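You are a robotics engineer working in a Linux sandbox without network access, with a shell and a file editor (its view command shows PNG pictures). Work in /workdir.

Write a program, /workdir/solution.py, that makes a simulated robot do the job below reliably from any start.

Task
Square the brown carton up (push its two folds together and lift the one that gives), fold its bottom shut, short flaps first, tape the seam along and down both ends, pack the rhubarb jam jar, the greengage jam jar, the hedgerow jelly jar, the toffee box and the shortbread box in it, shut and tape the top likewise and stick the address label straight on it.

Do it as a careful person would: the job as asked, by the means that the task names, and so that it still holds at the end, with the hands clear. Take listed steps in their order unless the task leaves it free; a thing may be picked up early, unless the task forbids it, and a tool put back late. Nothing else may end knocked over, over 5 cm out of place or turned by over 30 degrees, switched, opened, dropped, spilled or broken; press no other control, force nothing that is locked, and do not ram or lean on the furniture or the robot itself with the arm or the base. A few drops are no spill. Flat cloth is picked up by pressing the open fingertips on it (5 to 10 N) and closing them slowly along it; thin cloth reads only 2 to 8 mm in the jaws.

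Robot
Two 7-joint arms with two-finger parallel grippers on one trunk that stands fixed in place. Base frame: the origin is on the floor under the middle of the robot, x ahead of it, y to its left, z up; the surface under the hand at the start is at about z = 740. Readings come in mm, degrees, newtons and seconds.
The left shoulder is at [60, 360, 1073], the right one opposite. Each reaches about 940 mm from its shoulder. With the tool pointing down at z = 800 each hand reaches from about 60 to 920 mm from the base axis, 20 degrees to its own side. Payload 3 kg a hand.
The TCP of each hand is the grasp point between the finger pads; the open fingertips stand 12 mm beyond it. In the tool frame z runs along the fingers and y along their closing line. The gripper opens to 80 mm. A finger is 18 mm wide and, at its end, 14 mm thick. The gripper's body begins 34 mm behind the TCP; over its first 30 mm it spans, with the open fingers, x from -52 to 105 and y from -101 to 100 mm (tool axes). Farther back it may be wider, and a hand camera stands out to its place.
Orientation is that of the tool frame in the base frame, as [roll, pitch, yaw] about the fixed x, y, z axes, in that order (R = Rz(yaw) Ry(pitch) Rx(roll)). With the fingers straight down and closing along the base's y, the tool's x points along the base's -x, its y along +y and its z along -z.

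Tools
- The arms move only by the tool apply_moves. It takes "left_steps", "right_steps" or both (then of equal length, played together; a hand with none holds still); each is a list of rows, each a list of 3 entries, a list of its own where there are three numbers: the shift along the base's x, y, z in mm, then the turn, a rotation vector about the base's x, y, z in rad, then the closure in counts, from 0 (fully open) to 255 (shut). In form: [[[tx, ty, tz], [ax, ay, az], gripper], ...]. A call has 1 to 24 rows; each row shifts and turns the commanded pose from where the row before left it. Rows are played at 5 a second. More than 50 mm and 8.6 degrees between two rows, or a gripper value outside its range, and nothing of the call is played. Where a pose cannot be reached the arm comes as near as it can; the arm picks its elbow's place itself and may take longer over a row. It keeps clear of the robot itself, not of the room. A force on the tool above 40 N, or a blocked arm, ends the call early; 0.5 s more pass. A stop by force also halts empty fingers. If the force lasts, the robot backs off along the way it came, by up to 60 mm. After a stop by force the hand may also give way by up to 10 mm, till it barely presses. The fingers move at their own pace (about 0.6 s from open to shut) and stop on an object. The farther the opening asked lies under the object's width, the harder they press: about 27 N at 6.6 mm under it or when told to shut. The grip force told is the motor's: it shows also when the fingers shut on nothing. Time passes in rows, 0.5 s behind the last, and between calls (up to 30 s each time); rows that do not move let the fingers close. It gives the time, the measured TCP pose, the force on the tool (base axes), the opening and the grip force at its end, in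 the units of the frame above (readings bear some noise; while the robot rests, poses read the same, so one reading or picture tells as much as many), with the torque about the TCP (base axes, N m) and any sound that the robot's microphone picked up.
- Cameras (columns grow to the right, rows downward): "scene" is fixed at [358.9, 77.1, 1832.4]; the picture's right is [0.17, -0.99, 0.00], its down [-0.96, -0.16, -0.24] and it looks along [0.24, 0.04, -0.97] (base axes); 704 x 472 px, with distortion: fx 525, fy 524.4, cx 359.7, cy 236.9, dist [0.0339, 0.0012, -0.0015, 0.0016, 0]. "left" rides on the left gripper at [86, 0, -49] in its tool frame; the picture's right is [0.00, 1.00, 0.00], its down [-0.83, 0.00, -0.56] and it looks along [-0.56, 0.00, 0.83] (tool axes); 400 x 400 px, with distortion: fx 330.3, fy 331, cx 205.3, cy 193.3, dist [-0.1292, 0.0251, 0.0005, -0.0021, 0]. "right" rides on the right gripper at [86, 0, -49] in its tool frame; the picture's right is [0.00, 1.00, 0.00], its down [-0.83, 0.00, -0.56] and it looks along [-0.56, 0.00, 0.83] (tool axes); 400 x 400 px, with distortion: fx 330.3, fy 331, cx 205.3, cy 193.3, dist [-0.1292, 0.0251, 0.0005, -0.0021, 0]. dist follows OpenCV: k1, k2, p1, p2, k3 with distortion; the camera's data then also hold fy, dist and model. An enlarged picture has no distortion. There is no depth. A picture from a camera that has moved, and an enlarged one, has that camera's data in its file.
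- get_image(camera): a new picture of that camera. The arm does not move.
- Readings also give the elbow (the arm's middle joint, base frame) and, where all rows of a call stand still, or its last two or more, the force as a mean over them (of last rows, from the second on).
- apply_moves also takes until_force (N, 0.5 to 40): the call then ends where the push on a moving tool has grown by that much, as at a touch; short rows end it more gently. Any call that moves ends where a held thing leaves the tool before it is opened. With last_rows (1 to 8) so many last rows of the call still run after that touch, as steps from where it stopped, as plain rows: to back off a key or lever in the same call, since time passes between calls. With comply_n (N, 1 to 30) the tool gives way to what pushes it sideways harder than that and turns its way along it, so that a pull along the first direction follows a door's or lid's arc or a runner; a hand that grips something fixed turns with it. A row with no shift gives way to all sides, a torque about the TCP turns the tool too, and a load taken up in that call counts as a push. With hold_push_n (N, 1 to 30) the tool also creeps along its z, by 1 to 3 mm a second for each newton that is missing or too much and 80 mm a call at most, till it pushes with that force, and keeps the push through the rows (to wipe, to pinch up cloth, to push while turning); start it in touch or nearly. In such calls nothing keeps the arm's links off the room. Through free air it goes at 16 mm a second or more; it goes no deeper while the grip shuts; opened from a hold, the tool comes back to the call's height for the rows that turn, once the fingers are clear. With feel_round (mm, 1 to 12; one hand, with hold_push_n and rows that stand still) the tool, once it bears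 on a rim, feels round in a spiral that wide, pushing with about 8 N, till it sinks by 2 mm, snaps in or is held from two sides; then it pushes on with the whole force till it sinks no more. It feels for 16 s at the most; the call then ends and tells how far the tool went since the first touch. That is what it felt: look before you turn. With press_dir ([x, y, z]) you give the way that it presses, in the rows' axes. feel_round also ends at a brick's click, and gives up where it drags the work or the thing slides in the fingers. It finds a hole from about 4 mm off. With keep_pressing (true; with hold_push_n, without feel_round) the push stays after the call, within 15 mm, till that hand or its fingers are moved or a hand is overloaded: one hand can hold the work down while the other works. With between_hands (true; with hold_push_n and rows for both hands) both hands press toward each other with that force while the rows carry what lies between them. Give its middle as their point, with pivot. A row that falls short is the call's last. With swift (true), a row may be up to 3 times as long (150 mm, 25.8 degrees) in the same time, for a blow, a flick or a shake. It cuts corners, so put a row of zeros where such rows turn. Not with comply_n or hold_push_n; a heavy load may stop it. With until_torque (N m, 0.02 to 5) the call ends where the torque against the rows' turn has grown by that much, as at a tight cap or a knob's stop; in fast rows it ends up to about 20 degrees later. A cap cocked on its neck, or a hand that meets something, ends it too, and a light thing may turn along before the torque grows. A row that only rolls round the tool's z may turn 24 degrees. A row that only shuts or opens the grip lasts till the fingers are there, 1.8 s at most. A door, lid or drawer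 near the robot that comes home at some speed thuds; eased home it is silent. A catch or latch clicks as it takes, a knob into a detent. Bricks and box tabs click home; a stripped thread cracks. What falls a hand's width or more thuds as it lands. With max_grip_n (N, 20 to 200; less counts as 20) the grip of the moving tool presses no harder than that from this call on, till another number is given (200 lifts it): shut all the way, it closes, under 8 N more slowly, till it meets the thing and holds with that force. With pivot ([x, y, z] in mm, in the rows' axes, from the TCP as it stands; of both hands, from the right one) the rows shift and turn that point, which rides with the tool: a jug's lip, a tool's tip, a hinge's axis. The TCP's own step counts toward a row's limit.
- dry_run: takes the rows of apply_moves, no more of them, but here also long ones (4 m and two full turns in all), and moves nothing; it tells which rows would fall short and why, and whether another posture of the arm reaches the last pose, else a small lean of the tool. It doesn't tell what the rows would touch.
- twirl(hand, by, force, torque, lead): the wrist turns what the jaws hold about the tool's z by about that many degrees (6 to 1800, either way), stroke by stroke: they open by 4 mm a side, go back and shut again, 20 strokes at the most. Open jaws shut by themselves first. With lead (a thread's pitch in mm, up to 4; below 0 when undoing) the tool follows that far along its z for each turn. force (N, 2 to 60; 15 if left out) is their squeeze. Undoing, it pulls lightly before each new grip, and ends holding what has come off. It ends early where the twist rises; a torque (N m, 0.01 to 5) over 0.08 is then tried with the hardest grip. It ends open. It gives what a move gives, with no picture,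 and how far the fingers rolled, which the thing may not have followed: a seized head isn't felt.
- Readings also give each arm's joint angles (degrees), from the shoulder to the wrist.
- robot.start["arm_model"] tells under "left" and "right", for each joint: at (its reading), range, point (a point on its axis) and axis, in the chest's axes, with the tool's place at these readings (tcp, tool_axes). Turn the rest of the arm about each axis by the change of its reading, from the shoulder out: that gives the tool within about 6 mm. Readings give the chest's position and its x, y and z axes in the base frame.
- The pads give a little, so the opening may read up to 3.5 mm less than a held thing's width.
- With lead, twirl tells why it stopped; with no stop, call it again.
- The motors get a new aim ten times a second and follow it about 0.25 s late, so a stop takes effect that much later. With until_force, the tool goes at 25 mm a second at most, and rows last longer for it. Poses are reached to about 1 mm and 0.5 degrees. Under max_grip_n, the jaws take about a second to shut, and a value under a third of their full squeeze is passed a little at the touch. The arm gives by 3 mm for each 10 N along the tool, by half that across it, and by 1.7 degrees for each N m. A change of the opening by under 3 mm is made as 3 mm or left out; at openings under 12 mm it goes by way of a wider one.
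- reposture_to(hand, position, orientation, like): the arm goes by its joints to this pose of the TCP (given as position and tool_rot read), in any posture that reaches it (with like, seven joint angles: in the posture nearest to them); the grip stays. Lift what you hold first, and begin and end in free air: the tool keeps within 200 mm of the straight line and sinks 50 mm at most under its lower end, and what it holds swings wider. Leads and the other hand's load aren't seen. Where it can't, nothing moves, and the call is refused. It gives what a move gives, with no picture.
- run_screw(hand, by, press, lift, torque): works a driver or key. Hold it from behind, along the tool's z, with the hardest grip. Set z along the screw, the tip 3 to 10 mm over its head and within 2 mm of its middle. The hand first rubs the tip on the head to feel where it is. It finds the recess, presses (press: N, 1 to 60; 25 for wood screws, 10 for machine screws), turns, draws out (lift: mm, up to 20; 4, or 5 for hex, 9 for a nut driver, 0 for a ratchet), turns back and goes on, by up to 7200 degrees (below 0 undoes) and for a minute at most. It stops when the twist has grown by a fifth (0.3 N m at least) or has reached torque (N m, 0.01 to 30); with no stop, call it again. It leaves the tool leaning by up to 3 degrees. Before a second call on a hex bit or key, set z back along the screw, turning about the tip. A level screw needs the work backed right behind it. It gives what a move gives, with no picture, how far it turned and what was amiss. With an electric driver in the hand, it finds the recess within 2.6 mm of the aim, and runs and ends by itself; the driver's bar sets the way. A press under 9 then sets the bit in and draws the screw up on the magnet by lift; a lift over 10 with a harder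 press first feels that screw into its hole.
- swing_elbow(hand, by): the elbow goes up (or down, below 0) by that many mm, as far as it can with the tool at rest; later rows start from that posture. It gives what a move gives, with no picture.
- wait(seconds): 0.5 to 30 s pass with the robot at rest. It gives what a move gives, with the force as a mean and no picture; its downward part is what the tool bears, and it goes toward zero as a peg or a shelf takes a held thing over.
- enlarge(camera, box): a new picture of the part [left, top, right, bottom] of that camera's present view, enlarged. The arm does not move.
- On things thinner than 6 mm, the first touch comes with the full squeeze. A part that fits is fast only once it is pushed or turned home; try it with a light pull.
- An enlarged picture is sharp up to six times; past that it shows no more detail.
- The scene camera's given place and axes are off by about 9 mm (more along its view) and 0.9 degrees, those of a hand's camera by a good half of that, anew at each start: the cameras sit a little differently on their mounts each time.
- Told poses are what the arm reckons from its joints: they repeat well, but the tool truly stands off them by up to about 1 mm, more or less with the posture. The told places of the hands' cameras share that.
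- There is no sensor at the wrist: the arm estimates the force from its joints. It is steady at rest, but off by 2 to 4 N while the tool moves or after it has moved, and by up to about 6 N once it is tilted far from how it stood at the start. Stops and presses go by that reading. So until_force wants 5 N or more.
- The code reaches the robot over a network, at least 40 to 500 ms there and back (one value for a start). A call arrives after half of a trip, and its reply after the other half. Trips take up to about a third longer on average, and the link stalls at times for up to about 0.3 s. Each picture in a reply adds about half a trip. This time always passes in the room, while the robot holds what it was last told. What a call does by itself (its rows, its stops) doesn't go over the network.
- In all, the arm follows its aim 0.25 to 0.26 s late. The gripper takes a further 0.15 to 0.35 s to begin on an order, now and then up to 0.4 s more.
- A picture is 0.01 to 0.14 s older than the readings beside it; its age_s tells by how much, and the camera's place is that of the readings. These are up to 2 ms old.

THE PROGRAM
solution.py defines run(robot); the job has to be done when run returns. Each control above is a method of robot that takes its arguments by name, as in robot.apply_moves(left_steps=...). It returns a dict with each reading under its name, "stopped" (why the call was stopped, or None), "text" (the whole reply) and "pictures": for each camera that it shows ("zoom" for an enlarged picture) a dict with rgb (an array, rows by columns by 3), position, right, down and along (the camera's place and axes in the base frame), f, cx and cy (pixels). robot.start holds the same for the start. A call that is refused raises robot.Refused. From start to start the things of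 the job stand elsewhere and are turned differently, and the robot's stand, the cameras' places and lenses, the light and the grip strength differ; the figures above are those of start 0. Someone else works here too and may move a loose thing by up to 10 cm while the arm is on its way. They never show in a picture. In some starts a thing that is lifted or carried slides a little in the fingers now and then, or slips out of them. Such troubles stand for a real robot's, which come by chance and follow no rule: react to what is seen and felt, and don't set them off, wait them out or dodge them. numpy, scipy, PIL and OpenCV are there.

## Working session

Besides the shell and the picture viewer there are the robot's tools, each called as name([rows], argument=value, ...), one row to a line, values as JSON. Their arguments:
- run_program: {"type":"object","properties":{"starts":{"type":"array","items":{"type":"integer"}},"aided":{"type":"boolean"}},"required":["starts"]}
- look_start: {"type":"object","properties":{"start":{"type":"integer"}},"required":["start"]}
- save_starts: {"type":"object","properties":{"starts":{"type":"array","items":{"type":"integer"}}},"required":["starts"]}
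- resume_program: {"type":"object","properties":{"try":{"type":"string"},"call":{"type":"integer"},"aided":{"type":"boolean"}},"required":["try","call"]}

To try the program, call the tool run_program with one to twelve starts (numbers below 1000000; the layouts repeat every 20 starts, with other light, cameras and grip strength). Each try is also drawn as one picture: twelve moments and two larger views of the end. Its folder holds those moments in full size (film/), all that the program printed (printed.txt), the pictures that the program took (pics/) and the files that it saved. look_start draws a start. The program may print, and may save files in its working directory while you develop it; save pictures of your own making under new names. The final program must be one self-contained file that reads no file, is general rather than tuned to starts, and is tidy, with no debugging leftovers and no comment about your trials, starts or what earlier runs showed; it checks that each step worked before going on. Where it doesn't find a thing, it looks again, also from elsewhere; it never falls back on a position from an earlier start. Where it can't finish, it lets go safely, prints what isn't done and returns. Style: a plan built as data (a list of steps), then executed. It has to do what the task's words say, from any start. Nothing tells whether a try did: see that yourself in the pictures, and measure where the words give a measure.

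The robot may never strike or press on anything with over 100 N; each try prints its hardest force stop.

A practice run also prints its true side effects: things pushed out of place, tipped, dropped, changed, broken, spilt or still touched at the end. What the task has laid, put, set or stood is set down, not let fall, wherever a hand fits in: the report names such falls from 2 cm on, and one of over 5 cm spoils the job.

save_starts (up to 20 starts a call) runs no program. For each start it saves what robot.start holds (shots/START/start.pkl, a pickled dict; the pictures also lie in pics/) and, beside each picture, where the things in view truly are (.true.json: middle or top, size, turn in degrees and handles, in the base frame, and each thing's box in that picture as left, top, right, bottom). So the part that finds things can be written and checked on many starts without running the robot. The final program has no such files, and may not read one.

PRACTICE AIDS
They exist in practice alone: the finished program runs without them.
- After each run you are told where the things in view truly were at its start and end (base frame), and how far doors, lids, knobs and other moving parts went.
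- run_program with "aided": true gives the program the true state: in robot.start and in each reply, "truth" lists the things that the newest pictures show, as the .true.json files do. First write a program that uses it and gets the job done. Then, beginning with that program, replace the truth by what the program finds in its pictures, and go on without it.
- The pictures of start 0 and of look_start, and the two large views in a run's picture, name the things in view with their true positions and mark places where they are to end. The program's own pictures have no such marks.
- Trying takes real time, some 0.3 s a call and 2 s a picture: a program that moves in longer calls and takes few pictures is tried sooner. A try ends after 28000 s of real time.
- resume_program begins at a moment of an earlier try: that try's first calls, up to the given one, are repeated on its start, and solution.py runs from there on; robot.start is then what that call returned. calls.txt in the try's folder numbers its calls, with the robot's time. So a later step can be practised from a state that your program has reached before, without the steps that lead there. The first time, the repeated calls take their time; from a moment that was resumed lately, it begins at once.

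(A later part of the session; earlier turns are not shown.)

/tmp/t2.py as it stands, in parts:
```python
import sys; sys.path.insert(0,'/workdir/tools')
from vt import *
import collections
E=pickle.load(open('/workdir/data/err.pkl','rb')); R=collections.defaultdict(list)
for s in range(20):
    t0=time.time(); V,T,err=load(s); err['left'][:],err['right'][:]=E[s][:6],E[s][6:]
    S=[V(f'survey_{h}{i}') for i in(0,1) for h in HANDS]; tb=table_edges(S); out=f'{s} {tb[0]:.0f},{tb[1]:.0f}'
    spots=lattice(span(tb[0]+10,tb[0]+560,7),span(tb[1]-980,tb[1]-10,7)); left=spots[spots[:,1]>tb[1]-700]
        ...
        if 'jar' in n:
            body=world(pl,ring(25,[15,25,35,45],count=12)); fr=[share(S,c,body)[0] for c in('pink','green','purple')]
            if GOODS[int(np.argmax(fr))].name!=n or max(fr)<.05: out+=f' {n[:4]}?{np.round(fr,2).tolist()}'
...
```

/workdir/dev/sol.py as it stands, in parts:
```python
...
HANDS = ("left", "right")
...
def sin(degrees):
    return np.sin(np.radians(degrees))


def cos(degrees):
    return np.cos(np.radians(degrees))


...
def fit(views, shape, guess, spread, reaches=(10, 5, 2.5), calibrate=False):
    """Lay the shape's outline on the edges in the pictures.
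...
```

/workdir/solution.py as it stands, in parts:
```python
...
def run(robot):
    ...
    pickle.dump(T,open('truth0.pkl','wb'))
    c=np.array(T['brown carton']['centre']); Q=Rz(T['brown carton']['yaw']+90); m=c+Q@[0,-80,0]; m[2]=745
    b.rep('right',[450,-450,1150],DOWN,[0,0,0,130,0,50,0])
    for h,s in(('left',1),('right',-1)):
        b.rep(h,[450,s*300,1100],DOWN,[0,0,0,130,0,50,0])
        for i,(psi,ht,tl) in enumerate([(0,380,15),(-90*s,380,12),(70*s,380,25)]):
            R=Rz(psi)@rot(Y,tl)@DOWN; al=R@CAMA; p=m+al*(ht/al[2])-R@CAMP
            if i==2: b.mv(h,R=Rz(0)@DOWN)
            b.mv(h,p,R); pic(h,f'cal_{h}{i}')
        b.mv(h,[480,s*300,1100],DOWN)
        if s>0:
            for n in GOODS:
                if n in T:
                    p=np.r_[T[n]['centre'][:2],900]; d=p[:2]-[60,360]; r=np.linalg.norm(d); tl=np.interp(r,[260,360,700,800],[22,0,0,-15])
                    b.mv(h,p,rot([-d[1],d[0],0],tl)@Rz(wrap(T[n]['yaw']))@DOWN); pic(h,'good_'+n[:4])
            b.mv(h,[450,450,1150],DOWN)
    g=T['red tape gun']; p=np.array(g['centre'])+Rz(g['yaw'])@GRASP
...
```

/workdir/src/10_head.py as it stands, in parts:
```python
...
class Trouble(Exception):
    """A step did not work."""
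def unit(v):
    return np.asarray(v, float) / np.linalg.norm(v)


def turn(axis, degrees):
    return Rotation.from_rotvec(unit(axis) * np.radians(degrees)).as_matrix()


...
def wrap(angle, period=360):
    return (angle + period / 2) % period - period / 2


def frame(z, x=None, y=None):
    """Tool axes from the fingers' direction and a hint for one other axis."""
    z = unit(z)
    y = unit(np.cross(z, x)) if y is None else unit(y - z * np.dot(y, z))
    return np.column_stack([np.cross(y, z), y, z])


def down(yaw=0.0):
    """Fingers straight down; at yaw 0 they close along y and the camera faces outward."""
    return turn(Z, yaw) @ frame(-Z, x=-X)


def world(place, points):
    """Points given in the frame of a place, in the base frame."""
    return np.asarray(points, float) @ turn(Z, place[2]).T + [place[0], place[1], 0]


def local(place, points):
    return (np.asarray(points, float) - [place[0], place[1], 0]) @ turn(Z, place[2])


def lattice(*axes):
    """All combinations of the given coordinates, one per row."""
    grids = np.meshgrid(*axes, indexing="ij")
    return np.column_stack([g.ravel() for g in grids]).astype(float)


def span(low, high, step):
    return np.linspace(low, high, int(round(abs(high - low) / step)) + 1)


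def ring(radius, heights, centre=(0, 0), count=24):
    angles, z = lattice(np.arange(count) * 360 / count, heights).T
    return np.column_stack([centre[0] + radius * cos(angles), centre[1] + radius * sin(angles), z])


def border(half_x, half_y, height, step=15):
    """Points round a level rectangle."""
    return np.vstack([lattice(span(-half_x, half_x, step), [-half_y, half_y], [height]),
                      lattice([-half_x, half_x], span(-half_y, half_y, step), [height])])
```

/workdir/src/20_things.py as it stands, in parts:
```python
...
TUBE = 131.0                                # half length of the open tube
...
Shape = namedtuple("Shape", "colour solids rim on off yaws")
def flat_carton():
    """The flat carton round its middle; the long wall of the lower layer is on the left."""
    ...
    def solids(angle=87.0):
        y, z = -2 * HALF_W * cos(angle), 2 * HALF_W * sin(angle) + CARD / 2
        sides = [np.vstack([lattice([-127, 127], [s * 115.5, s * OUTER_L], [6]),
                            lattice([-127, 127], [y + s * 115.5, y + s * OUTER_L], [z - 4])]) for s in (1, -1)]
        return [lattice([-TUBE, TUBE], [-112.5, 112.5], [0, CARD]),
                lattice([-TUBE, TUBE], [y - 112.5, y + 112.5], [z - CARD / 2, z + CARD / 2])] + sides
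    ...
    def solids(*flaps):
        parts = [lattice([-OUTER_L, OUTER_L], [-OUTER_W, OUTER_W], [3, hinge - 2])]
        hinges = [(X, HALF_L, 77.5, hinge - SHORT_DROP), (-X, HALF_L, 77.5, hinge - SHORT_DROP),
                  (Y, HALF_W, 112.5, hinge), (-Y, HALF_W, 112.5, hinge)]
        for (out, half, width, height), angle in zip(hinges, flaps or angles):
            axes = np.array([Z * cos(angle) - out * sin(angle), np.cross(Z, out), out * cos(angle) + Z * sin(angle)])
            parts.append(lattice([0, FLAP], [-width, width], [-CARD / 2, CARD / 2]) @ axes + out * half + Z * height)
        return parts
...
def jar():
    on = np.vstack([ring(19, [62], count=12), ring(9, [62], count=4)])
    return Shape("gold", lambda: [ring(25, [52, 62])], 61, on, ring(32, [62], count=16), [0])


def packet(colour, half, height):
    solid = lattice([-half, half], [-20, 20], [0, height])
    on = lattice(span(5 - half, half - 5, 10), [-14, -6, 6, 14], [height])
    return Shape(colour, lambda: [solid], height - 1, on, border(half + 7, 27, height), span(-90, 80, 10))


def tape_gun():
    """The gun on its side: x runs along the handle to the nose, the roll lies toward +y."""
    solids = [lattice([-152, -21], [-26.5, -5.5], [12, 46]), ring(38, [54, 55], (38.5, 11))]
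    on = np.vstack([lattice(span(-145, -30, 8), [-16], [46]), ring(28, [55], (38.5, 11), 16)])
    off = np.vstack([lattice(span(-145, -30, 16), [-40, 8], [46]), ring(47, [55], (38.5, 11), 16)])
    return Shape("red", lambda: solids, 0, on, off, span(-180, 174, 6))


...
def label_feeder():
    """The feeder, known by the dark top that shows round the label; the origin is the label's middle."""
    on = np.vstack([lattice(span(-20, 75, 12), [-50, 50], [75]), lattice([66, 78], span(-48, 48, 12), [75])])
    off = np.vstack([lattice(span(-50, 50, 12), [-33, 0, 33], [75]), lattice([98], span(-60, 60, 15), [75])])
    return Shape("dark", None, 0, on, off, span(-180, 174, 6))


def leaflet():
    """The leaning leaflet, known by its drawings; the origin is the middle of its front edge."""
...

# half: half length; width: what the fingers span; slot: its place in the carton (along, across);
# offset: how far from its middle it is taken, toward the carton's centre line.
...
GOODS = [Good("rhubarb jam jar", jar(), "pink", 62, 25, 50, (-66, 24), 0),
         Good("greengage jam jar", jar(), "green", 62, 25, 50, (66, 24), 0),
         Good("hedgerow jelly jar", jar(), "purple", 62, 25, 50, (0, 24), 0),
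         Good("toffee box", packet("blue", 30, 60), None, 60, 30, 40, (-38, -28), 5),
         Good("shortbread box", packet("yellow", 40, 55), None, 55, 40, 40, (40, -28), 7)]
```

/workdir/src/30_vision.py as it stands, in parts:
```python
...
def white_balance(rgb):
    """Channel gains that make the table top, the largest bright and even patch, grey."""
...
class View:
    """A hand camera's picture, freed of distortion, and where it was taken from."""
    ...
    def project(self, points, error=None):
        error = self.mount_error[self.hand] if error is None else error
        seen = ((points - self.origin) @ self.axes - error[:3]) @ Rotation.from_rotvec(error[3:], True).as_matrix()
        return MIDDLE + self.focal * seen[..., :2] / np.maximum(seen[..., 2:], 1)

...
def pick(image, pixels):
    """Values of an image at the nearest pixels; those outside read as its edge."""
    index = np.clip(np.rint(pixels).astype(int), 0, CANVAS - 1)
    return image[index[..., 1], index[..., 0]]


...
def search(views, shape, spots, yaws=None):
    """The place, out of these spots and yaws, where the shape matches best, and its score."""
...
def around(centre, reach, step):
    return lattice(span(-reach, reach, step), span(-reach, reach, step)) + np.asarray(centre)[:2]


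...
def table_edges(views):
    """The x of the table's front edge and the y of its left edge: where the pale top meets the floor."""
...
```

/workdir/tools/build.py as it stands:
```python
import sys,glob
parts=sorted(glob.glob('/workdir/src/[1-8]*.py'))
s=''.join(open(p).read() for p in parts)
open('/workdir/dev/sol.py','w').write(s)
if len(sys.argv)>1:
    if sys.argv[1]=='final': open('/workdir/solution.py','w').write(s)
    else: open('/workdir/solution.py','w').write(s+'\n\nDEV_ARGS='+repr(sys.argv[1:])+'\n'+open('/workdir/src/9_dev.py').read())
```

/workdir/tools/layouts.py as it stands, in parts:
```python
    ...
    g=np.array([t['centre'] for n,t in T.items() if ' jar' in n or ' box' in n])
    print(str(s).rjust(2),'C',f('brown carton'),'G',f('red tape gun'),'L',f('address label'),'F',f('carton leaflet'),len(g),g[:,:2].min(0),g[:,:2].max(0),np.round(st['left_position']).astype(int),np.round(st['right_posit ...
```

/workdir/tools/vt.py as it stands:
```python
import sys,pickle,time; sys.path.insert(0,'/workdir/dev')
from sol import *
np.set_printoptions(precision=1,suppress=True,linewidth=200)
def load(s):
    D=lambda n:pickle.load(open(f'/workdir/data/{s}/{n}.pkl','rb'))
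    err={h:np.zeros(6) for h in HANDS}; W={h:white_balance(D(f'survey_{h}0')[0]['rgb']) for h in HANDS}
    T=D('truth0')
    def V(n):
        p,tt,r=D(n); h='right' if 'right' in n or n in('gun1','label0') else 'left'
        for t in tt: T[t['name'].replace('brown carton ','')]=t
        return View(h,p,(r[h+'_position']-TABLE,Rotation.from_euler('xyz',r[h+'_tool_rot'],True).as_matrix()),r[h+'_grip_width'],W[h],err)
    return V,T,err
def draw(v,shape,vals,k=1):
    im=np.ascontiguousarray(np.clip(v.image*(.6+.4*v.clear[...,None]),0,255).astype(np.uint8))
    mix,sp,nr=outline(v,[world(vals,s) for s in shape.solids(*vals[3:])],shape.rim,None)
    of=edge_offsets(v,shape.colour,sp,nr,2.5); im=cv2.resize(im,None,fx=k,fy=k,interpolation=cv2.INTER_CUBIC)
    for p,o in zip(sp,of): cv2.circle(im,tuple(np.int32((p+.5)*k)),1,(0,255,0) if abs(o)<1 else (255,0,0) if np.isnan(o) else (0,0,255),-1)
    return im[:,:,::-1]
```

```bash
cd /workdir; python3 - <<'E'
p='src/20_things.py'; s=open(p).read()
s=s.replace("[ring(25, [52, 62])], 61","[ring(22.7, [52, 62])], 61")
s=s.replace("""return Shape("dark", None, 0, on, off, span(-180, 174, 6))""","""return Shape("dark", None, 0, on, off, span(-30, 30, 6))""")
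open(p,'w').write(s)
E
python3 tools/build.py; cat > /tmp/t4.py <<'E'
import sys; sys.path.insert(0,'/workdir/tools')
from vt import *
E=pickle.load(open('/workdir/data/err.pkl','rb')); np.set_printoptions(precision=2)
REF=np.array([[1,-.1],[-.15,1],[0,-.3]])
def tint(views,place):
    out=[]
    for v in views:
        d=v.origin[:2]-place[:2]; a,z=lattice(np.degrees(np.arctan2(d[1],d[0]))+span(-40,40,10),[30,35,40,45]).T
        px=v.project(world(place,np.c_[25*cos(a),25*sin(a),z])); l=np.log(pick(v.image,px)+4)[pick(v.clear,px)>0]
        if np.linalg.norm(d)>.4*v.origin[2]: out+=list(l[:,:2]-l[:,1:])
    return np.median(out,0) if out else np.zeros(2)
for s in range(20):
    V,T,err=load(s); err['left'][:],err['right'][:]=E[s][:6],E[s][6:]
    S=[V(f'survey_{h}{i}') for i in(0,1) for h in HANDS]+[V(f'cal_{h}{i}') for h in HANDS for i in range(3)]
    M=[]
    for g in GOODS[:3]:
        f,q=fit(S,g.shape,[*T[g.name]['centre'][:2],0],[10,10,.01],reaches=(4,2.5)); M.append(tint(S,f))
    M=np.array(M); sc=sorted((sum(M[i]@REF[p[i]] for i in range(3)),p) for p in itertools.permutations(range(3)))
    print(s,M.ravel(),sc[-1][1],'%.2f'%(sc[-1][0]-sc[-2][0]))
E
python3 /tmp/t4.py; sed -i "s/            body=world/            continue; body=world/" /tmp/t2.py; python3 /tmp/t2.py | tail -10
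```

```text
0 [ 0.62 -0.09 -0.08  0.49  0.19 -0.14] (0, 1, 2) 0.44
1 [ 0.74 -0.1   0.    0.    0.08 -0.01] (0, 1, 2) 0.02
2 [ 0.71 -0.12 -0.08  0.41  0.18 -0.13] (0, 1, 2) 0.53
3 [ 0.72 -0.13 -0.1   0.66  0.05  0.  ] (0, 1, 2) 0.64
4 [ 0.7  -0.1  -0.07  0.62  0.06 -0.01] (0, 1, 2) 0.62
5 [ 0.07 -0.01  0.01  0.23  0.18 -0.11] (2, 1, 0) 0.09
6 [ 0.76 -0.12  0.    0.    0.08 -0.04] (0, 1, 2) 0.07
7 [ 0.83 -0.15 -0.1   0.77  0.    0.  ] (0, 1, 2) 0.80
8 [ 0.39 -0.04 -0.07  0.53  0.17 -0.06] (0, 1, 2) 0.22
9 [ 0.8  -0.14  0.    0.    0.06 -0.  ] (0, 1, 2) 0.02
10 [ 0.6  -0.11  0.    0.    0.03 -0.03] (0, 1, 2) 0.04
11 [ 0.78 -0.15 -0.09  0.58  0.05 -0.01] (0, 1, 2) 0.71
12 [ 0.42 -0.04  0.    0.    0.    0.  ] (0, 2, 1) 0.00
13 [ 0.75 -0.11  0.    0.    0.08 -0.02] (0, 1, 2) 0.04
14 [ 0.    0.    0.    0.    0.18 -0.14] (2, 1, 0) 0.00
15 [ 0.11  0.01 -0.1   0.66  0.05 -0.04] (0, 1, 2) 0.07
16 [ 0.4  -0.05 -0.06  0.28  0.06 -0.03] (0, 1, 2) 0.34
17 [ 0.56 -0.08 -0.03  0.7   0.18 -0.11] (0, 1, 2) 0.38
18 [ 0.24 -0.   -0.09  0.7   0.16 -0.01] (0, 1, 2) 0.08
19 [ 0.76 -0.12 -0.09  0.66  0.12 -0.04] (0, 1, 2) 0.62
shor mean [-0.85  1.25 -0.12  0.95  0.94  1.    3.89] 
   sd [1.3  1.06 0.31] min [-3.23 -1.2  -0.57  0.81  0.88  1.    1.11] max [1.6  2.77 0.6  1.   1.   1.   9.35]
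toff mean [-0.66  1.3  -0.09  0.83  0.98  1.    4.09] 
   sd [0.73 1.29 0.43] min [-2.39 -2.15 -1.    0.62  0.92  1.    1.39] max [0.85 3.18 0.81 1.   1.   1.   6.94]
jar mean [-0.36  1.07  0.    0.95  0.93  0.96  3.98] 
   sd [1.04 1.17 0.  ] min [-3.25 -1.09  0.    0.39  0.75  0.38  0.58] max [2.06 3.49 0.   1.   1.   1.   9.85]
gun mean [-1.05 -1.15  0.01  0.71  0.97  0.    6.53] 
   sd [1.85 1.17 0.34] min [-5.41 -2.94 -0.64  0.67  0.81  0.    2.36] max [ 1.82  0.93  0.8   0.75  1.    0.   11.48]
label mean [-18.97   2.88  -0.99   0.94   0.86   0.9   23.88] 
   sd [81.59 11.29  4.02] min [-365.11   -2.44  -18.      0.      0.61    0.      1.34] max [  1.52  50.59   0.34   1.     1.     1.   352.26]
```

```bash
cd /workdir
cat > src/40_arms.py <<'E'
# ------------------------------------------------------------------ the arms

Pose = namedtuple("Pose", "p R opening")
SHUT, OPEN = 0, 80
CAMERA, CAMERA_SLOPE = np.array([86.0, 0, -49]), 34.1


class Slipped(Trouble):
    """The held thing has left the fingers."""


def at(place, pose):
    """A pose given in the frame of a place, in the base frame."""
    return Pose(world(place, pose.p), turn(Z, place[2]) @ pose.R, pose.opening)


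def moved(pose, shift):
    return pose._replace(p=pose.p + shift)


def backed(pose, distance):
    return moved(pose, -distance * pose.R[:, 2])


def raised(pose, height):
    return moved(pose, Z * max(height - pose.p[2], 0))


def opened(pose, opening):
    return pose._replace(opening=opening)


def camera_pose(target, azimuth, slope, distance):
    """The hand camera looks at the target toward the azimuth, by the slope off straight down."""
    along = turn(Z, azimuth) @ [sin(slope), 0, -cos(slope)]
    R = turn(Z, azimuth) @ turn(Y, CAMERA_SLOPE - slope) @ down()
    return Pose(target - distance * along - R @ CAMERA, R, OPEN)


def heading(hand, pose):
    """The yaw of a hand that points roughly down, counted within the range of its wrist."""
    middle = -45 * SIDE[hand]
    return middle + wrap(np.degrees(np.arctan2(-pose.R[1, 0], -pose.R[0, 0])) - middle)


def reachable(hand, pose):
    """Whether the arm reaches a pose that points roughly down, with some room to spare."""
    x, y, z = backed(pose, 210).p + TABLE - [60, 360 * SIDE[hand], 1073]
    roll = SIDE[hand] * (heading(hand, pose) - np.degrees(np.arctan2(y, x)))
    return 200 < np.hypot(np.hypot(x, y) - 88, z) < 700 and -190 < roll < 100


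def clearance(pose, points, load=None):
    """The room between the points and a hand that comes in along its fingers, with its load (radius, depth)."""
    x, y, z = ((points - pose.p) @ pose.R).T
    half = pose.opening / 2
    parts = [(-9, 9, half + 17, 12), (-10, 10, half + 22, 4), (-13, 13, half + 27, -9),
             (-28, 28, 101, -34), (-52, 110, 18, -44), (-70, 70, 70, -110)]
    if load:
        parts.append((-load[0], load[0], load[0], load[1]))
    return min(np.max([low - x, x - high, np.abs(y) - wide, z - front], axis=0).min()
               for low, high, wide, front in parts)


class Arms:
    """Moves the hands through lists of poses and keeps track of what each was last told."""

    def __init__(self, robot):
        self.robot, self.reading, self.sounds = robot, dict(robot.start), []
        self.aim = {hand: self.measured(hand) for hand in HANDS}
        self.gains, self.mount_error = {}, {hand: np.zeros(6) for hand in HANDS}

    def measured(self, hand):
        R = Rotation.from_euler("xyz", self.reading[hand + "_tool_rot"], True).as_matrix()
        return Pose(self.reading[hand + "_position"] - TABLE, R, self.reading[hand + "_grip_width"])

    def force(self, hand):
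        return np.array(self.reading[hand + "_ft_force"])

    def call(self, control, **arguments):
        try:
            reply = getattr(self.robot, control)(**arguments)
        except self.robot.Refused as refusal:
            raise Trouble(f"{control} was refused: {refusal}")
        self.reading.update(reply)
        self.sounds += [line for line in reply["text"].splitlines() if line.startswith("heard")]
        return reply

    def settle(self, hands):
        """Take the measured poses as the commanded ones, as the robot does after a stop."""
        for hand in hands:
            self.aim[hand] = opened(self.measured(hand), self.aim[hand].opening)

    def move(self, place=(0, 0, 0), left=(), right=(), step=40, sweep=7, rest=0, **options):
        """Play both paths, given in the frame of the place, together: step and sweep are per row."""
        paths = {hand: [at(place, pose) for pose in path] for hand, path in zip(HANDS, (left, right)) if path}
        tracks = {hand: [self.aim[hand]] for hand in paths}
        for index in range(max(map(len, paths.values()))):
            legs = {hand: (tracks[hand][-1], path[min(index, len(path) - 1)]) for hand, path in paths.items()}
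            turns = {hand: Rotation.from_matrix(b.R @ a.R.T).as_rotvec() for hand, (a, b) in legs.items()}
            count = int(np.ceil(max(max(np.linalg.norm(b.p - a.p) / step, 1e-3,
                                        np.degrees(np.linalg.norm(turns[hand])) / sweep)
                                    for hand, (a, b) in legs.items())))
            for hand, (a, b) in legs.items():
                tracks[hand] += [Pose(a.p + (b.p - a.p) * k, Rotation.from_rotvec(turns[hand] * k).as_matrix() @ a.R,
                                      b.opening) for k in np.arange(1, count + 1) / count]
        tracks = {hand: track + track[-1:] * rest for hand, track in tracks.items()}
        for first in range(0, max(map(len, tracks.values())) - 1, 24):
            self.play({hand: track[first:first + 25] for hand, track in tracks.items()}, options)

    def play(self, tracks, options):
        rows = {hand + "_steps": [[(b.p - a.p).tolist(), Rotation.from_matrix(b.R @ a.R.T).as_rotvec().tolist(),
                                   int(np.clip(round(255 * (1 - b.opening / OPEN)), 0, 255))]
                                  for a, b in zip(track, track[1:])] for hand, track in tracks.items()}
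        stopped = self.call("apply_moves", **rows, **options)["stopped"]
        self.aim.update({hand: track[-1] for hand, track in tracks.items()})
        if stopped:
            self.settle(HANDS)
            raise (Slipped if "left the tool" in stopped else Trouble)(stopped)
        if "hold_push_n" in options:
            self.settle(tracks)
        for hand in tracks:
            if np.linalg.norm(self.measured(hand).p - self.aim[hand].p) > 25:
                raise Trouble(f"the {hand} hand fell short of its aim")

    def drive(self, hand, path, place=(0, 0, 0), **options):
        self.move(place, **{hand: path}, **options)

    def both(self, place, pose_of, values, **options):
        """Move both hands through pose_of(side, value) for each of the values."""
        self.move(place, *([pose_of(SIDE[hand], value) for value in values] for hand in HANDS), **options)

    def grip(self, hand, opening, **options):
        self.drive(hand, [opened(self.aim[hand], opening)], **options)
        return self.measured(hand).opening

    def route(self, hand, goal, height):
        """A way up to the height, across, turning the way that the wrist can, and down to the goal."""
        a, b = raised(self.aim[hand], height), raised(goal, height)
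        half_turn = (heading(hand, b) - heading(hand, a)) / 2
        tilt = Rotation.from_matrix(b.R @ (turn(Z, 2 * half_turn) @ a.R).T).as_rotvec()
        R = turn(Z, -half_turn) @ Rotation.from_rotvec(tilt / 2).as_matrix() @ turn(Z, 2 * half_turn) @ a.R
        return [a, Pose((a.p + b.p) / 2, R, b.opening), b, goal]

    def travel(self, height, place=(0, 0, 0), **goals):
        self.move(**{hand: self.route(hand, at(place, goal), height) for hand, goal in goals.items()})

    def reposture(self, hand, pose):
        """Go to a pose in free air with the elbow back in its ordinary place."""
        self.call("reposture_to", hand=hand, position=(pose.p + TABLE).tolist(),
                  orientation=Rotation.from_matrix(pose.R).as_euler("xyz", True).tolist(),
                  like=[0, 0, 0, 130, 0, 50, float(SIDE[hand] * heading(hand, pose))])
        self.settle([hand])

    def wait(self, seconds):
        self.call("wait", seconds=seconds)

    def look(self, hand):
        picture = self.call("get_image", camera=hand)["pictures"][hand]
        if hand not in self.gains:
            self.gains[hand] = white_balance(picture["rgb"])
        tool = self.measured(hand)
        return View(hand, picture, tool, tool.opening, self.gains[hand], self.mount_error)


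E
cat > src/50_find.py <<'E'
# ------------------------------------------------------------------ finding the things

class Job:
    """What is known about the table and the things on it."""

    def __init__(self, robot):
        self.arms = Arms(robot)
        self.views = []                     # the latest pictures of the whole table or of the carton
        self.front = self.left_edge = None
        self.carton = self.gun = self.label = self.leaflet = None
        self.goods = {}                     # name: place, for the goods that are still on the table
        self.squaring_spot = self.taping_spot = None
        self.gun_home = self.anchor = None


def require(condition, complaint):
    if not condition:
        raise Trouble(complaint)


def apart(a, b):
    return np.linalg.norm(np.asarray(a)[..., :2] - np.asarray(b)[..., :2], axis=-1)


def table_spots(job, right, left, step):
    """Spots on the table, between these distances from its left edge."""
    return lattice(span(job.front + 10, job.front + 560, step), span(job.left_edge - right, job.left_edge - left, step))


def overlook(job, spread):
    """Four pictures from high over the table, with the cameras this far to either side."""
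    views = []
    for slope, x, z in ((13, 360, 660), (30, 440, 590)):
        job.arms.travel(300, **{hand: camera_pose([x, SIDE[hand] * spread, z], 0, slope, 0) for hand in HANDS})
        views += [job.arms.look(hand) for hand in HANDS]
    return views


def survey(job, attempt):
    """Find the table's edges and, roughly, the flat carton."""
    job.views += overlook(job, (250, 320, 200)[attempt])
    edges = table_edges(job.views)
    require(edges, "the table is not in sight")
    job.front, job.left_edge = edges
    job.carton, score = search(job.views, flat_carton(), table_spots(job, 750, 200, 12))
    require(score > 0.6, "the flat carton is not in sight")


def calibrate(job, attempt):
    """Find how the hand cameras sit on their mounts, from several views of the flat carton."""
    arms, views = job.arms, []
    aside = {hand: Pose(np.array([450.0, SIDE[hand] * 450, 410]), down(), OPEN) for hand in HANDS}
    for hand in HANDS:
        arms.reposture(hand, aside[hand])
    for hand in HANDS:
        for azimuth, slope in ((0, 19), (-90, 22), (70, 9)):
            pose = camera_pose(world(job.carton, 5 * Z), SIDE[hand] * (azimuth - 20 * attempt), slope, 380 / cos(slope))
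            arms.travel(330, **{hand: pose})
            views.append(arms.look(hand))
        arms.travel(330, **{hand: aside[hand]})
    guess = search(views, flat_carton(), around(job.carton, 120, 10))[0]
    values, quality = fit(views + job.views, flat_carton(), guess, [30, 30, 10], (16, 10, 5, 2.5, 2.5), calibrate=True)
    job.carton = values[:3]
    require(quality[:len(views)].min() > 0.6, "the carton's outline does not match in all views")
    arms.mount_error.update(zip(HANDS, values[3:].reshape(2, 6)))


def find_things(job, attempt):
    """Find the other things in the survey's pictures and choose where to work on the carton."""
    if attempt:
        job.views += overlook(job, (250, 330, 190)[attempt])

    def find(name, shape, spots):
        place, score = search(job.views, shape, spots)
        require(score > 0.5, f"the {name} is not in sight")
        return place

    job.gun = find("tape gun", tape_gun(), table_spots(job, 950, 550, 10))
    job.label = find("label", label_feeder(), table_spots(job, 975, 800, 8))
    job.leaflet = find("leaflet", leaflet(), table_spots(job, 750, 200, 8) + [200, 0])
    spots = table_spots(job, 700, 10, 7)
    for good in GOODS[::-1]:
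        job.goods[good.name] = find(good.name, good.shape, spots)
        spots = spots[apart(spots, job.goods[good.name]) > 48]
    y = job.gun[1] + 424
    job.squaring_spot = np.array([np.clip(job.front + 165, 500, 600), y - 80, 0])
    job.taping_spot = np.array([max(np.clip(job.leaflet[0] - 245, 500, 540), job.front + 114),
                                max(min(y, 110), job.gun[1] + 300), 0])


def vantages(hand, target, slope, distance):
    """Reachable camera poses from three sides of the target, the handiest first."""
    poses = [camera_pose(target, SIDE[hand] * azimuth, slope, distance) for azimuth in (-30, -120, 45, -75, -170, 5)]
    return [pose for pose in poses if reachable(hand, pose)][:3]


def pinpoint(job, hand, name, shape, last, free=lambda spots: spots):
    """Find a loose thing near its last place: first from where the hand is, then from higher up."""
    views = []
    for pose in [None] + vantages(hand, world(last, 40 * Z), 25, 430):
        if pose:
            job.arms.travel(280, **{hand: pose})
        views.append(job.arms.look(hand))
        near = np.add(last[2], [yaw for yaw in shape.yaws if abs(yaw) < 15])
        for spots, yaws in ((around(last, 24, 3), near), (around(last, 220 if pose else 120, 6), shape.yaws)):
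            guess, score = search(views[-1:], shape, free(spots), yaws)
            if score > 0.45:
                place, quality = fit(views[-1:], shape, guess, [10, 10, 8 if len(shape.yaws) > 1 else 0.01])
                if quality[0] > 0.45:
                    return place, views[-1]
    raise Trouble(f"the {name} is not to be found")


def locate_carton(job, shape, extras=(), hands=HANDS):
    """Find the carton near its last place; returns what else the shape takes, such as flap angles."""
    arms, job.views = job.arms, []
    target = world(job.carton, Z * np.vstack(shape.solids())[:, 2].max() / 2)
    spread = [15, 15, 6] + [12] * len(extras)
    arms.move(**{hand: [raised(arms.aim[hand], 2 * target[2] + 110)] for hand in hands})
    for azimuth in (65, 105, 35):
        for hand in hands:
            arms.reposture(hand, camera_pose(target, -SIDE[hand] * azimuth, 44, 480))
            arms.grip(hand, OPEN)
            job.views.append(arms.look(hand))
        if len(job.views) > 1:
            guesses = [job.carton, search(job.views, shape, around(job.carton, 112, 8), job.carton[2] + shape.yaws)[0]]
            values, quality = max((fit(job.views, shape, [*guess, *extras], spread, (16, 10, 5, 2.5))
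                                   for guess in guesses), key=lambda result: result[1].mean())
            if quality.mean() > 0.5:
                job.carton = values[:3]
                return values[3:]
    raise Trouble("the carton does not look as it should")


E
cat > src/55_goods.py <<'E'
# ------------------------------------------------------------------ the goods

GRIP_DEPTH = 7                              # how far under its top a good is taken
FLOOR = 7                                   # the carton's floor over the table
SPREAD_FLAPS = (-28, -28, -84, -84)


def radius(good):
    return good.half if good.tint else np.hypot(good.half, good.width / 2)


def obstacles(job, skip, carton=None):
    """Points on the leaflet, on the goods other than skip and on the carton that stands open."""
    up, across = lattice(span(0, 300, 15), span(-225, 225, 15)).T
    points = [world(job.leaflet, np.column_stack([up * cos(63) - 15, across, up * sin(63)])),
              world(job.leaflet, lattice(span(130, 200, 15), [-225, 225], span(0, 270, 15)))]
    for good in GOODS:
        if good is not skip and good.name in job.goods:
            rim = ring(good.half, [good.height]) if good.tint else border(good.half, good.width / 2, good.height, 8)
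            points.append(world(job.goods[good.name], rim))
    if carton is not None:
        points.append(world(carton, np.vstack([border(120, 165, 112), border(158, 82, 175), border(120, 85, 50)])))
    return np.vstack(points)


def holding(good, place, R):
    """The pose of the hand round a good at a place."""
    ahead = unit(R[:, 0] * [1, 1, 0])
    return Pose(world(place, Z * (good.height - GRIP_DEPTH)) + good.offset * ahead, R, good.width + 18)


def choose_grasp(good, place, points, tilts=(0, 15, -15, 25, -25), liked=-45):
    """The roomiest reachable grasp, as upright and as near the liked yaw as may be, or None."""
    yaws = span(-180, 75, 15) if good.tint else place[2] + np.array([0, 180])
    for tilt in tilts:
        grasps = [holding(good, place, down(yaw) @ turn(Y, tilt)) for yaw in yaws]
        rated = [(min(clearance(grasp, points), 12) - abs(heading("left", grasp) - liked) / 200, grasp)
                 for grasp in grasps if reachable("left", grasp) and reachable("left", backed(grasp, 105))]
        if rated and max(rating for rating, _ in rated) > 2:
            return max(rated, key=lambda pair: pair[0])[1]
    return None


def carry(job, goal, points, load=None):
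    """Take the left hand to the goal at the lowest height that leaves room all the way."""
    for height in span(135, 375, 15):
        way = job.arms.route("left", goal, height)[:3]
        poses = [Pose(a.p + (b.p - a.p) * k, (a if k < 0.5 else b).R, OPEN)
                 for a, b in zip(way, way[1:]) for k in span(0, 1, 0.125)]
        if min(clearance(pose, points, load) for pose in poses) > 14:
            break
    job.arms.travel(height, left=goal)


def inspect(job, good, carton=None, liked=-45):
    """Hover over a good till it is seen under the hand; returns the grasp and the picture."""
    others = np.array([place[:2] for name, place in job.goods.items() if name != good.name]).reshape(-1, 1, 2)
    for _ in range(4):
        points = obstacles(job, good, carton)
        last = job.goods[good.name]
        grasp = choose_grasp(good, last, points, liked=liked)
        require(grasp, f"there is no room to take the {good.name}")
        carry(job, backed(grasp, 105), obstacles(job, None, carton))
        place, view = pinpoint(job, "left", good.name, good.shape, last,
                               lambda spots: spots[(apart(spots, others) > 38).all(0)])
        job.goods[good.name] = place
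        if apart(place, last) < 15 and abs(wrap(place[2] - last[2], 180)) < 15:
            return choose_grasp(good, place, points, liked=heading("left", grasp)) or grasp, view
    raise Trouble(f"the {good.name} does not stay in its place")


def jam_tint(view, place):
    """The colour of a jar's side just under its lid, as log(red / green) and log(green / blue)."""
    toward = view.origin[:2] - place[:2]
    angles, z = lattice(np.degrees(np.arctan2(toward[1], toward[0])) + span(-40, 40, 10), [40, 44, 48]).T
    pixels = view.project(world([*place[:2], 0], np.column_stack([25 * cos(angles), 25 * sin(angles), z])))
    logs = np.log(pick(view.image, pixels) + 4)
    return np.median(logs[:, :2] - logs[:, 1:], axis=0)


def name_goods(job, attempt):
    """Look at each good from close by and tell the jars apart by their jam."""
    job.arms.reposture("right", Pose(np.array([450.0, -400, 380]), down(), OPEN))
    views = {good.name: inspect(job, good)[1] for good in GOODS}
    jars = [good for good in GOODS if good.tint]
    seen = [(job.goods[good.name], jam_tint(views[good.name], job.goods[good.name])) for good in jars]
    best = min(itertools.permutations(seen),
               key=lambda order: sum(np.sum((tint - good.tint) ** 2) for good, (_, tint) in zip(jars, order)))
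    job.goods.update({good.name: place for good, (place, _) in zip(jars, best)})


def take(job, good, carton=None, liked=-45):
    """Close the left hand on a good; returns the grasp."""
    arms = job.arms
    grasp = inspect(job, good, carton, liked)[0]
    carry(job, backed(grasp, 45), obstacles(job, None, carton))
    try:
        arms.drive("left", [grasp], until_force=12)
        require(abs(arms.grip("left", SHUT) - good.width + 2) < 6, f"the {good.name} is not between the fingers")
    except Trouble:
        arms.drive("left", [opened(arms.aim["left"], grasp.opening), backed(grasp, 105)], step=15)
        raise
    return opened(grasp, SHUT)


def bring(job, good, goal, points):
    """Carry the held good to the goal and note where it fell if it slips out."""
    arms = job.arms
    try:
        carry(job, goal, points, (radius(good) + good.offset, good.height - GRIP_DEPTH))
        if arms.measured("left").opening < good.width - 8:
            raise Slipped(f"the {good.name} has slipped out")
    except Slipped:
        job.goods[good.name] = np.array([*arms.aim["left"].p[:2], job.goods[good.name][2]])
        arms.grip("left", OPEN)
        raise


def in_the_way(job, good, spots):
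    """Whether a good at these spots would hinder the work on the carton or be hard to reach."""
    x, y = np.transpose(spots)
    room = radius(good)
    busy = ((x - room < max(job.squaring_spot[0] + 170, job.taping_spot[0] + 190))
            & (y - room < job.squaring_spot[1] + 345))
    for k in span(0, 1, 0.2):
        u, v, _ = local(job.carton + (job.squaring_spot - job.carton) * k, np.column_stack([x, y, 0 * x])).T
        busy |= (np.abs(u) < TUBE + room + 10) & (np.abs(v) < 195 + room + 10)
    return busy | (np.abs(np.hypot(x - 60, y - 360) - 545) > 230)


def parking_place(job, good, grasp):
    """The nearest free place from which the good can be packed later, and the pose to set it down."""
    here, room = job.goods[good.name], radius(good)
    spots = lattice(span(job.front + room + 12, 860, 8), span(job.left_edge - 650, job.left_edge - room - 8, 8))
    spots = spots[~in_the_way(job, good, spots - 6) & ~in_the_way(job, good, spots + 6)]
    others = [other for other in GOODS if other is not good]
    for other in others:
        spots = spots[apart(spots, job.goods[other.name]) > room + radius(other) + 22]
    now, later = obstacles(job, good), obstacles(job, good, job.taping_spot)
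    spots = spots[[apart(now, spot).min() > room + 15 for spot in spots]]
    for spot in spots[np.argsort(apart(spots, here))]:
        for twist in (0, 45, -45, 90, -90):
            place = np.array([*spot, here[2] + twist])
            goal = holding(good, place, turn(Z, twist) @ grasp.R)
            if (reachable("left", goal) and reachable("left", raised(goal, 150)) and clearance(goal, now) > 10
                    and choose_grasp(good, place, later, tilts=[0])):
                return place, opened(goal, SHUT)
    raise Trouble(f"there is no free place for the {good.name}")


def set_aside(job, good, carton=None):
    """Move a good to a parking place."""
    arms = job.arms
    grasp = take(job, good, carton)
    place, goal = parking_place(job, good, grasp)
    bring(job, good, moved(goal, 20 * Z), obstacles(job, good, carton))
    arms.drive("left", [moved(goal, Z / 2)], step=5)
    job.goods[good.name] = place
    arms.grip("left", good.width + 18)
    arms.drive("left", [backed(arms.aim["left"], 60)], step=20)
    inspect(job, good, carton, liked=heading("left", goal))


def clear_work_spot(job, attempt):
    """Set aside the goods that stand where the carton and the hands will go."""
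    for _ in range(3 * len(GOODS)):
        waiting = [good for good in GOODS if in_the_way(job, good, [job.goods[good.name][:2]])[0]
                   or not choose_grasp(good, job.goods[good.name], obstacles(job, good, job.taping_spot), tilts=[0])]
        if not waiting:
            return
        free = [good for good in waiting if choose_grasp(good, job.goods[good.name], obstacles(job, good))]
        set_aside(job, max(free or waiting, key=lambda good: (radius(good), job.goods[good.name][1])))
    raise Trouble("the goods do not stay out of the way")


def slot_place(job, good):
    return np.array([*world(job.carton, [*good.slot, 0])[:2], job.carton[2]])


def pack(job, attempt, good):
    """Set a good down in its slot, with the hand's camera toward the middle of the carton."""
    arms = job.arms
    yaw = job.carton[2] - (180 if good.slot[0] < 0 else 0)
    take(job, good, job.carton, liked=yaw)
    goal = opened(holding(good, slot_place(job, good), down(yaw)), SHUT)
    bring(job, good, raised(goal, 200), obstacles(job, good, job.carton))
    arms.drive("left", [raised(goal, 135)], step=20)
    arms.drive("left", [raised(goal, 72)], until_force=15)
    del job.goods[good.name]
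    arms.grip("left", good.width + 5)
    arms.drive("left", [raised(arms.aim["left"], 245)], step=20)
    arms.grip("left", OPEN)
    view = arms.look("left")
    shape = good.shape._replace(on=good.shape.on + FLOOR * Z, off=good.shape.off + FLOOR * Z)
    require(search([view], shape, around(slot_place(job, good), 15, 3), [job.carton[2]])[1] > 0.3,
            f"the {good.name} is not in its slot")


E
python3 - <<'E'
p='/workdir/src/20_things.py'; s=open(p).read()
s=s[:s.index("# half: half length")]+'''# tint: the colour of a jar's jam; half: half length; width: what the fingers span; slot: its place in
# the carton; offset: how far off its middle a box is taken, so that the finger goes between two jars.
Good = namedtuple("Good", "name shape tint height half width slot offset")
GOODS = [Good("rhubarb jam jar", jar(), (0.36, -0.04), 62, 25, 50, (-66, 24), 0),
         Good("greengage jam jar", jar(), (-0.05, 0.30), 62, 25, 50, (66, 24), 0),
         Good("hedgerow jelly jar", jar(), (0.06, -0.03), 62, 25, 50, (0, 24), 0),
         Good("toffee box", packet("blue", 30, 60), None, 60, 30, 40, (-40, -28), 7),
         Good("shortbread box", packet("yellow", 40, 55), None, 55, 40, 40, (40, -28), 7)]


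'''
open(p,'w').write(s)
p='/workdir/src/30_vision.py'; s=open(p).read()
s=''.join(l for l in s.splitlines(True) if not l.strip().startswith(('"pink"','"green"','"purple"')))
open(p,'w').write(s)
E
```

```text
(no output)
```

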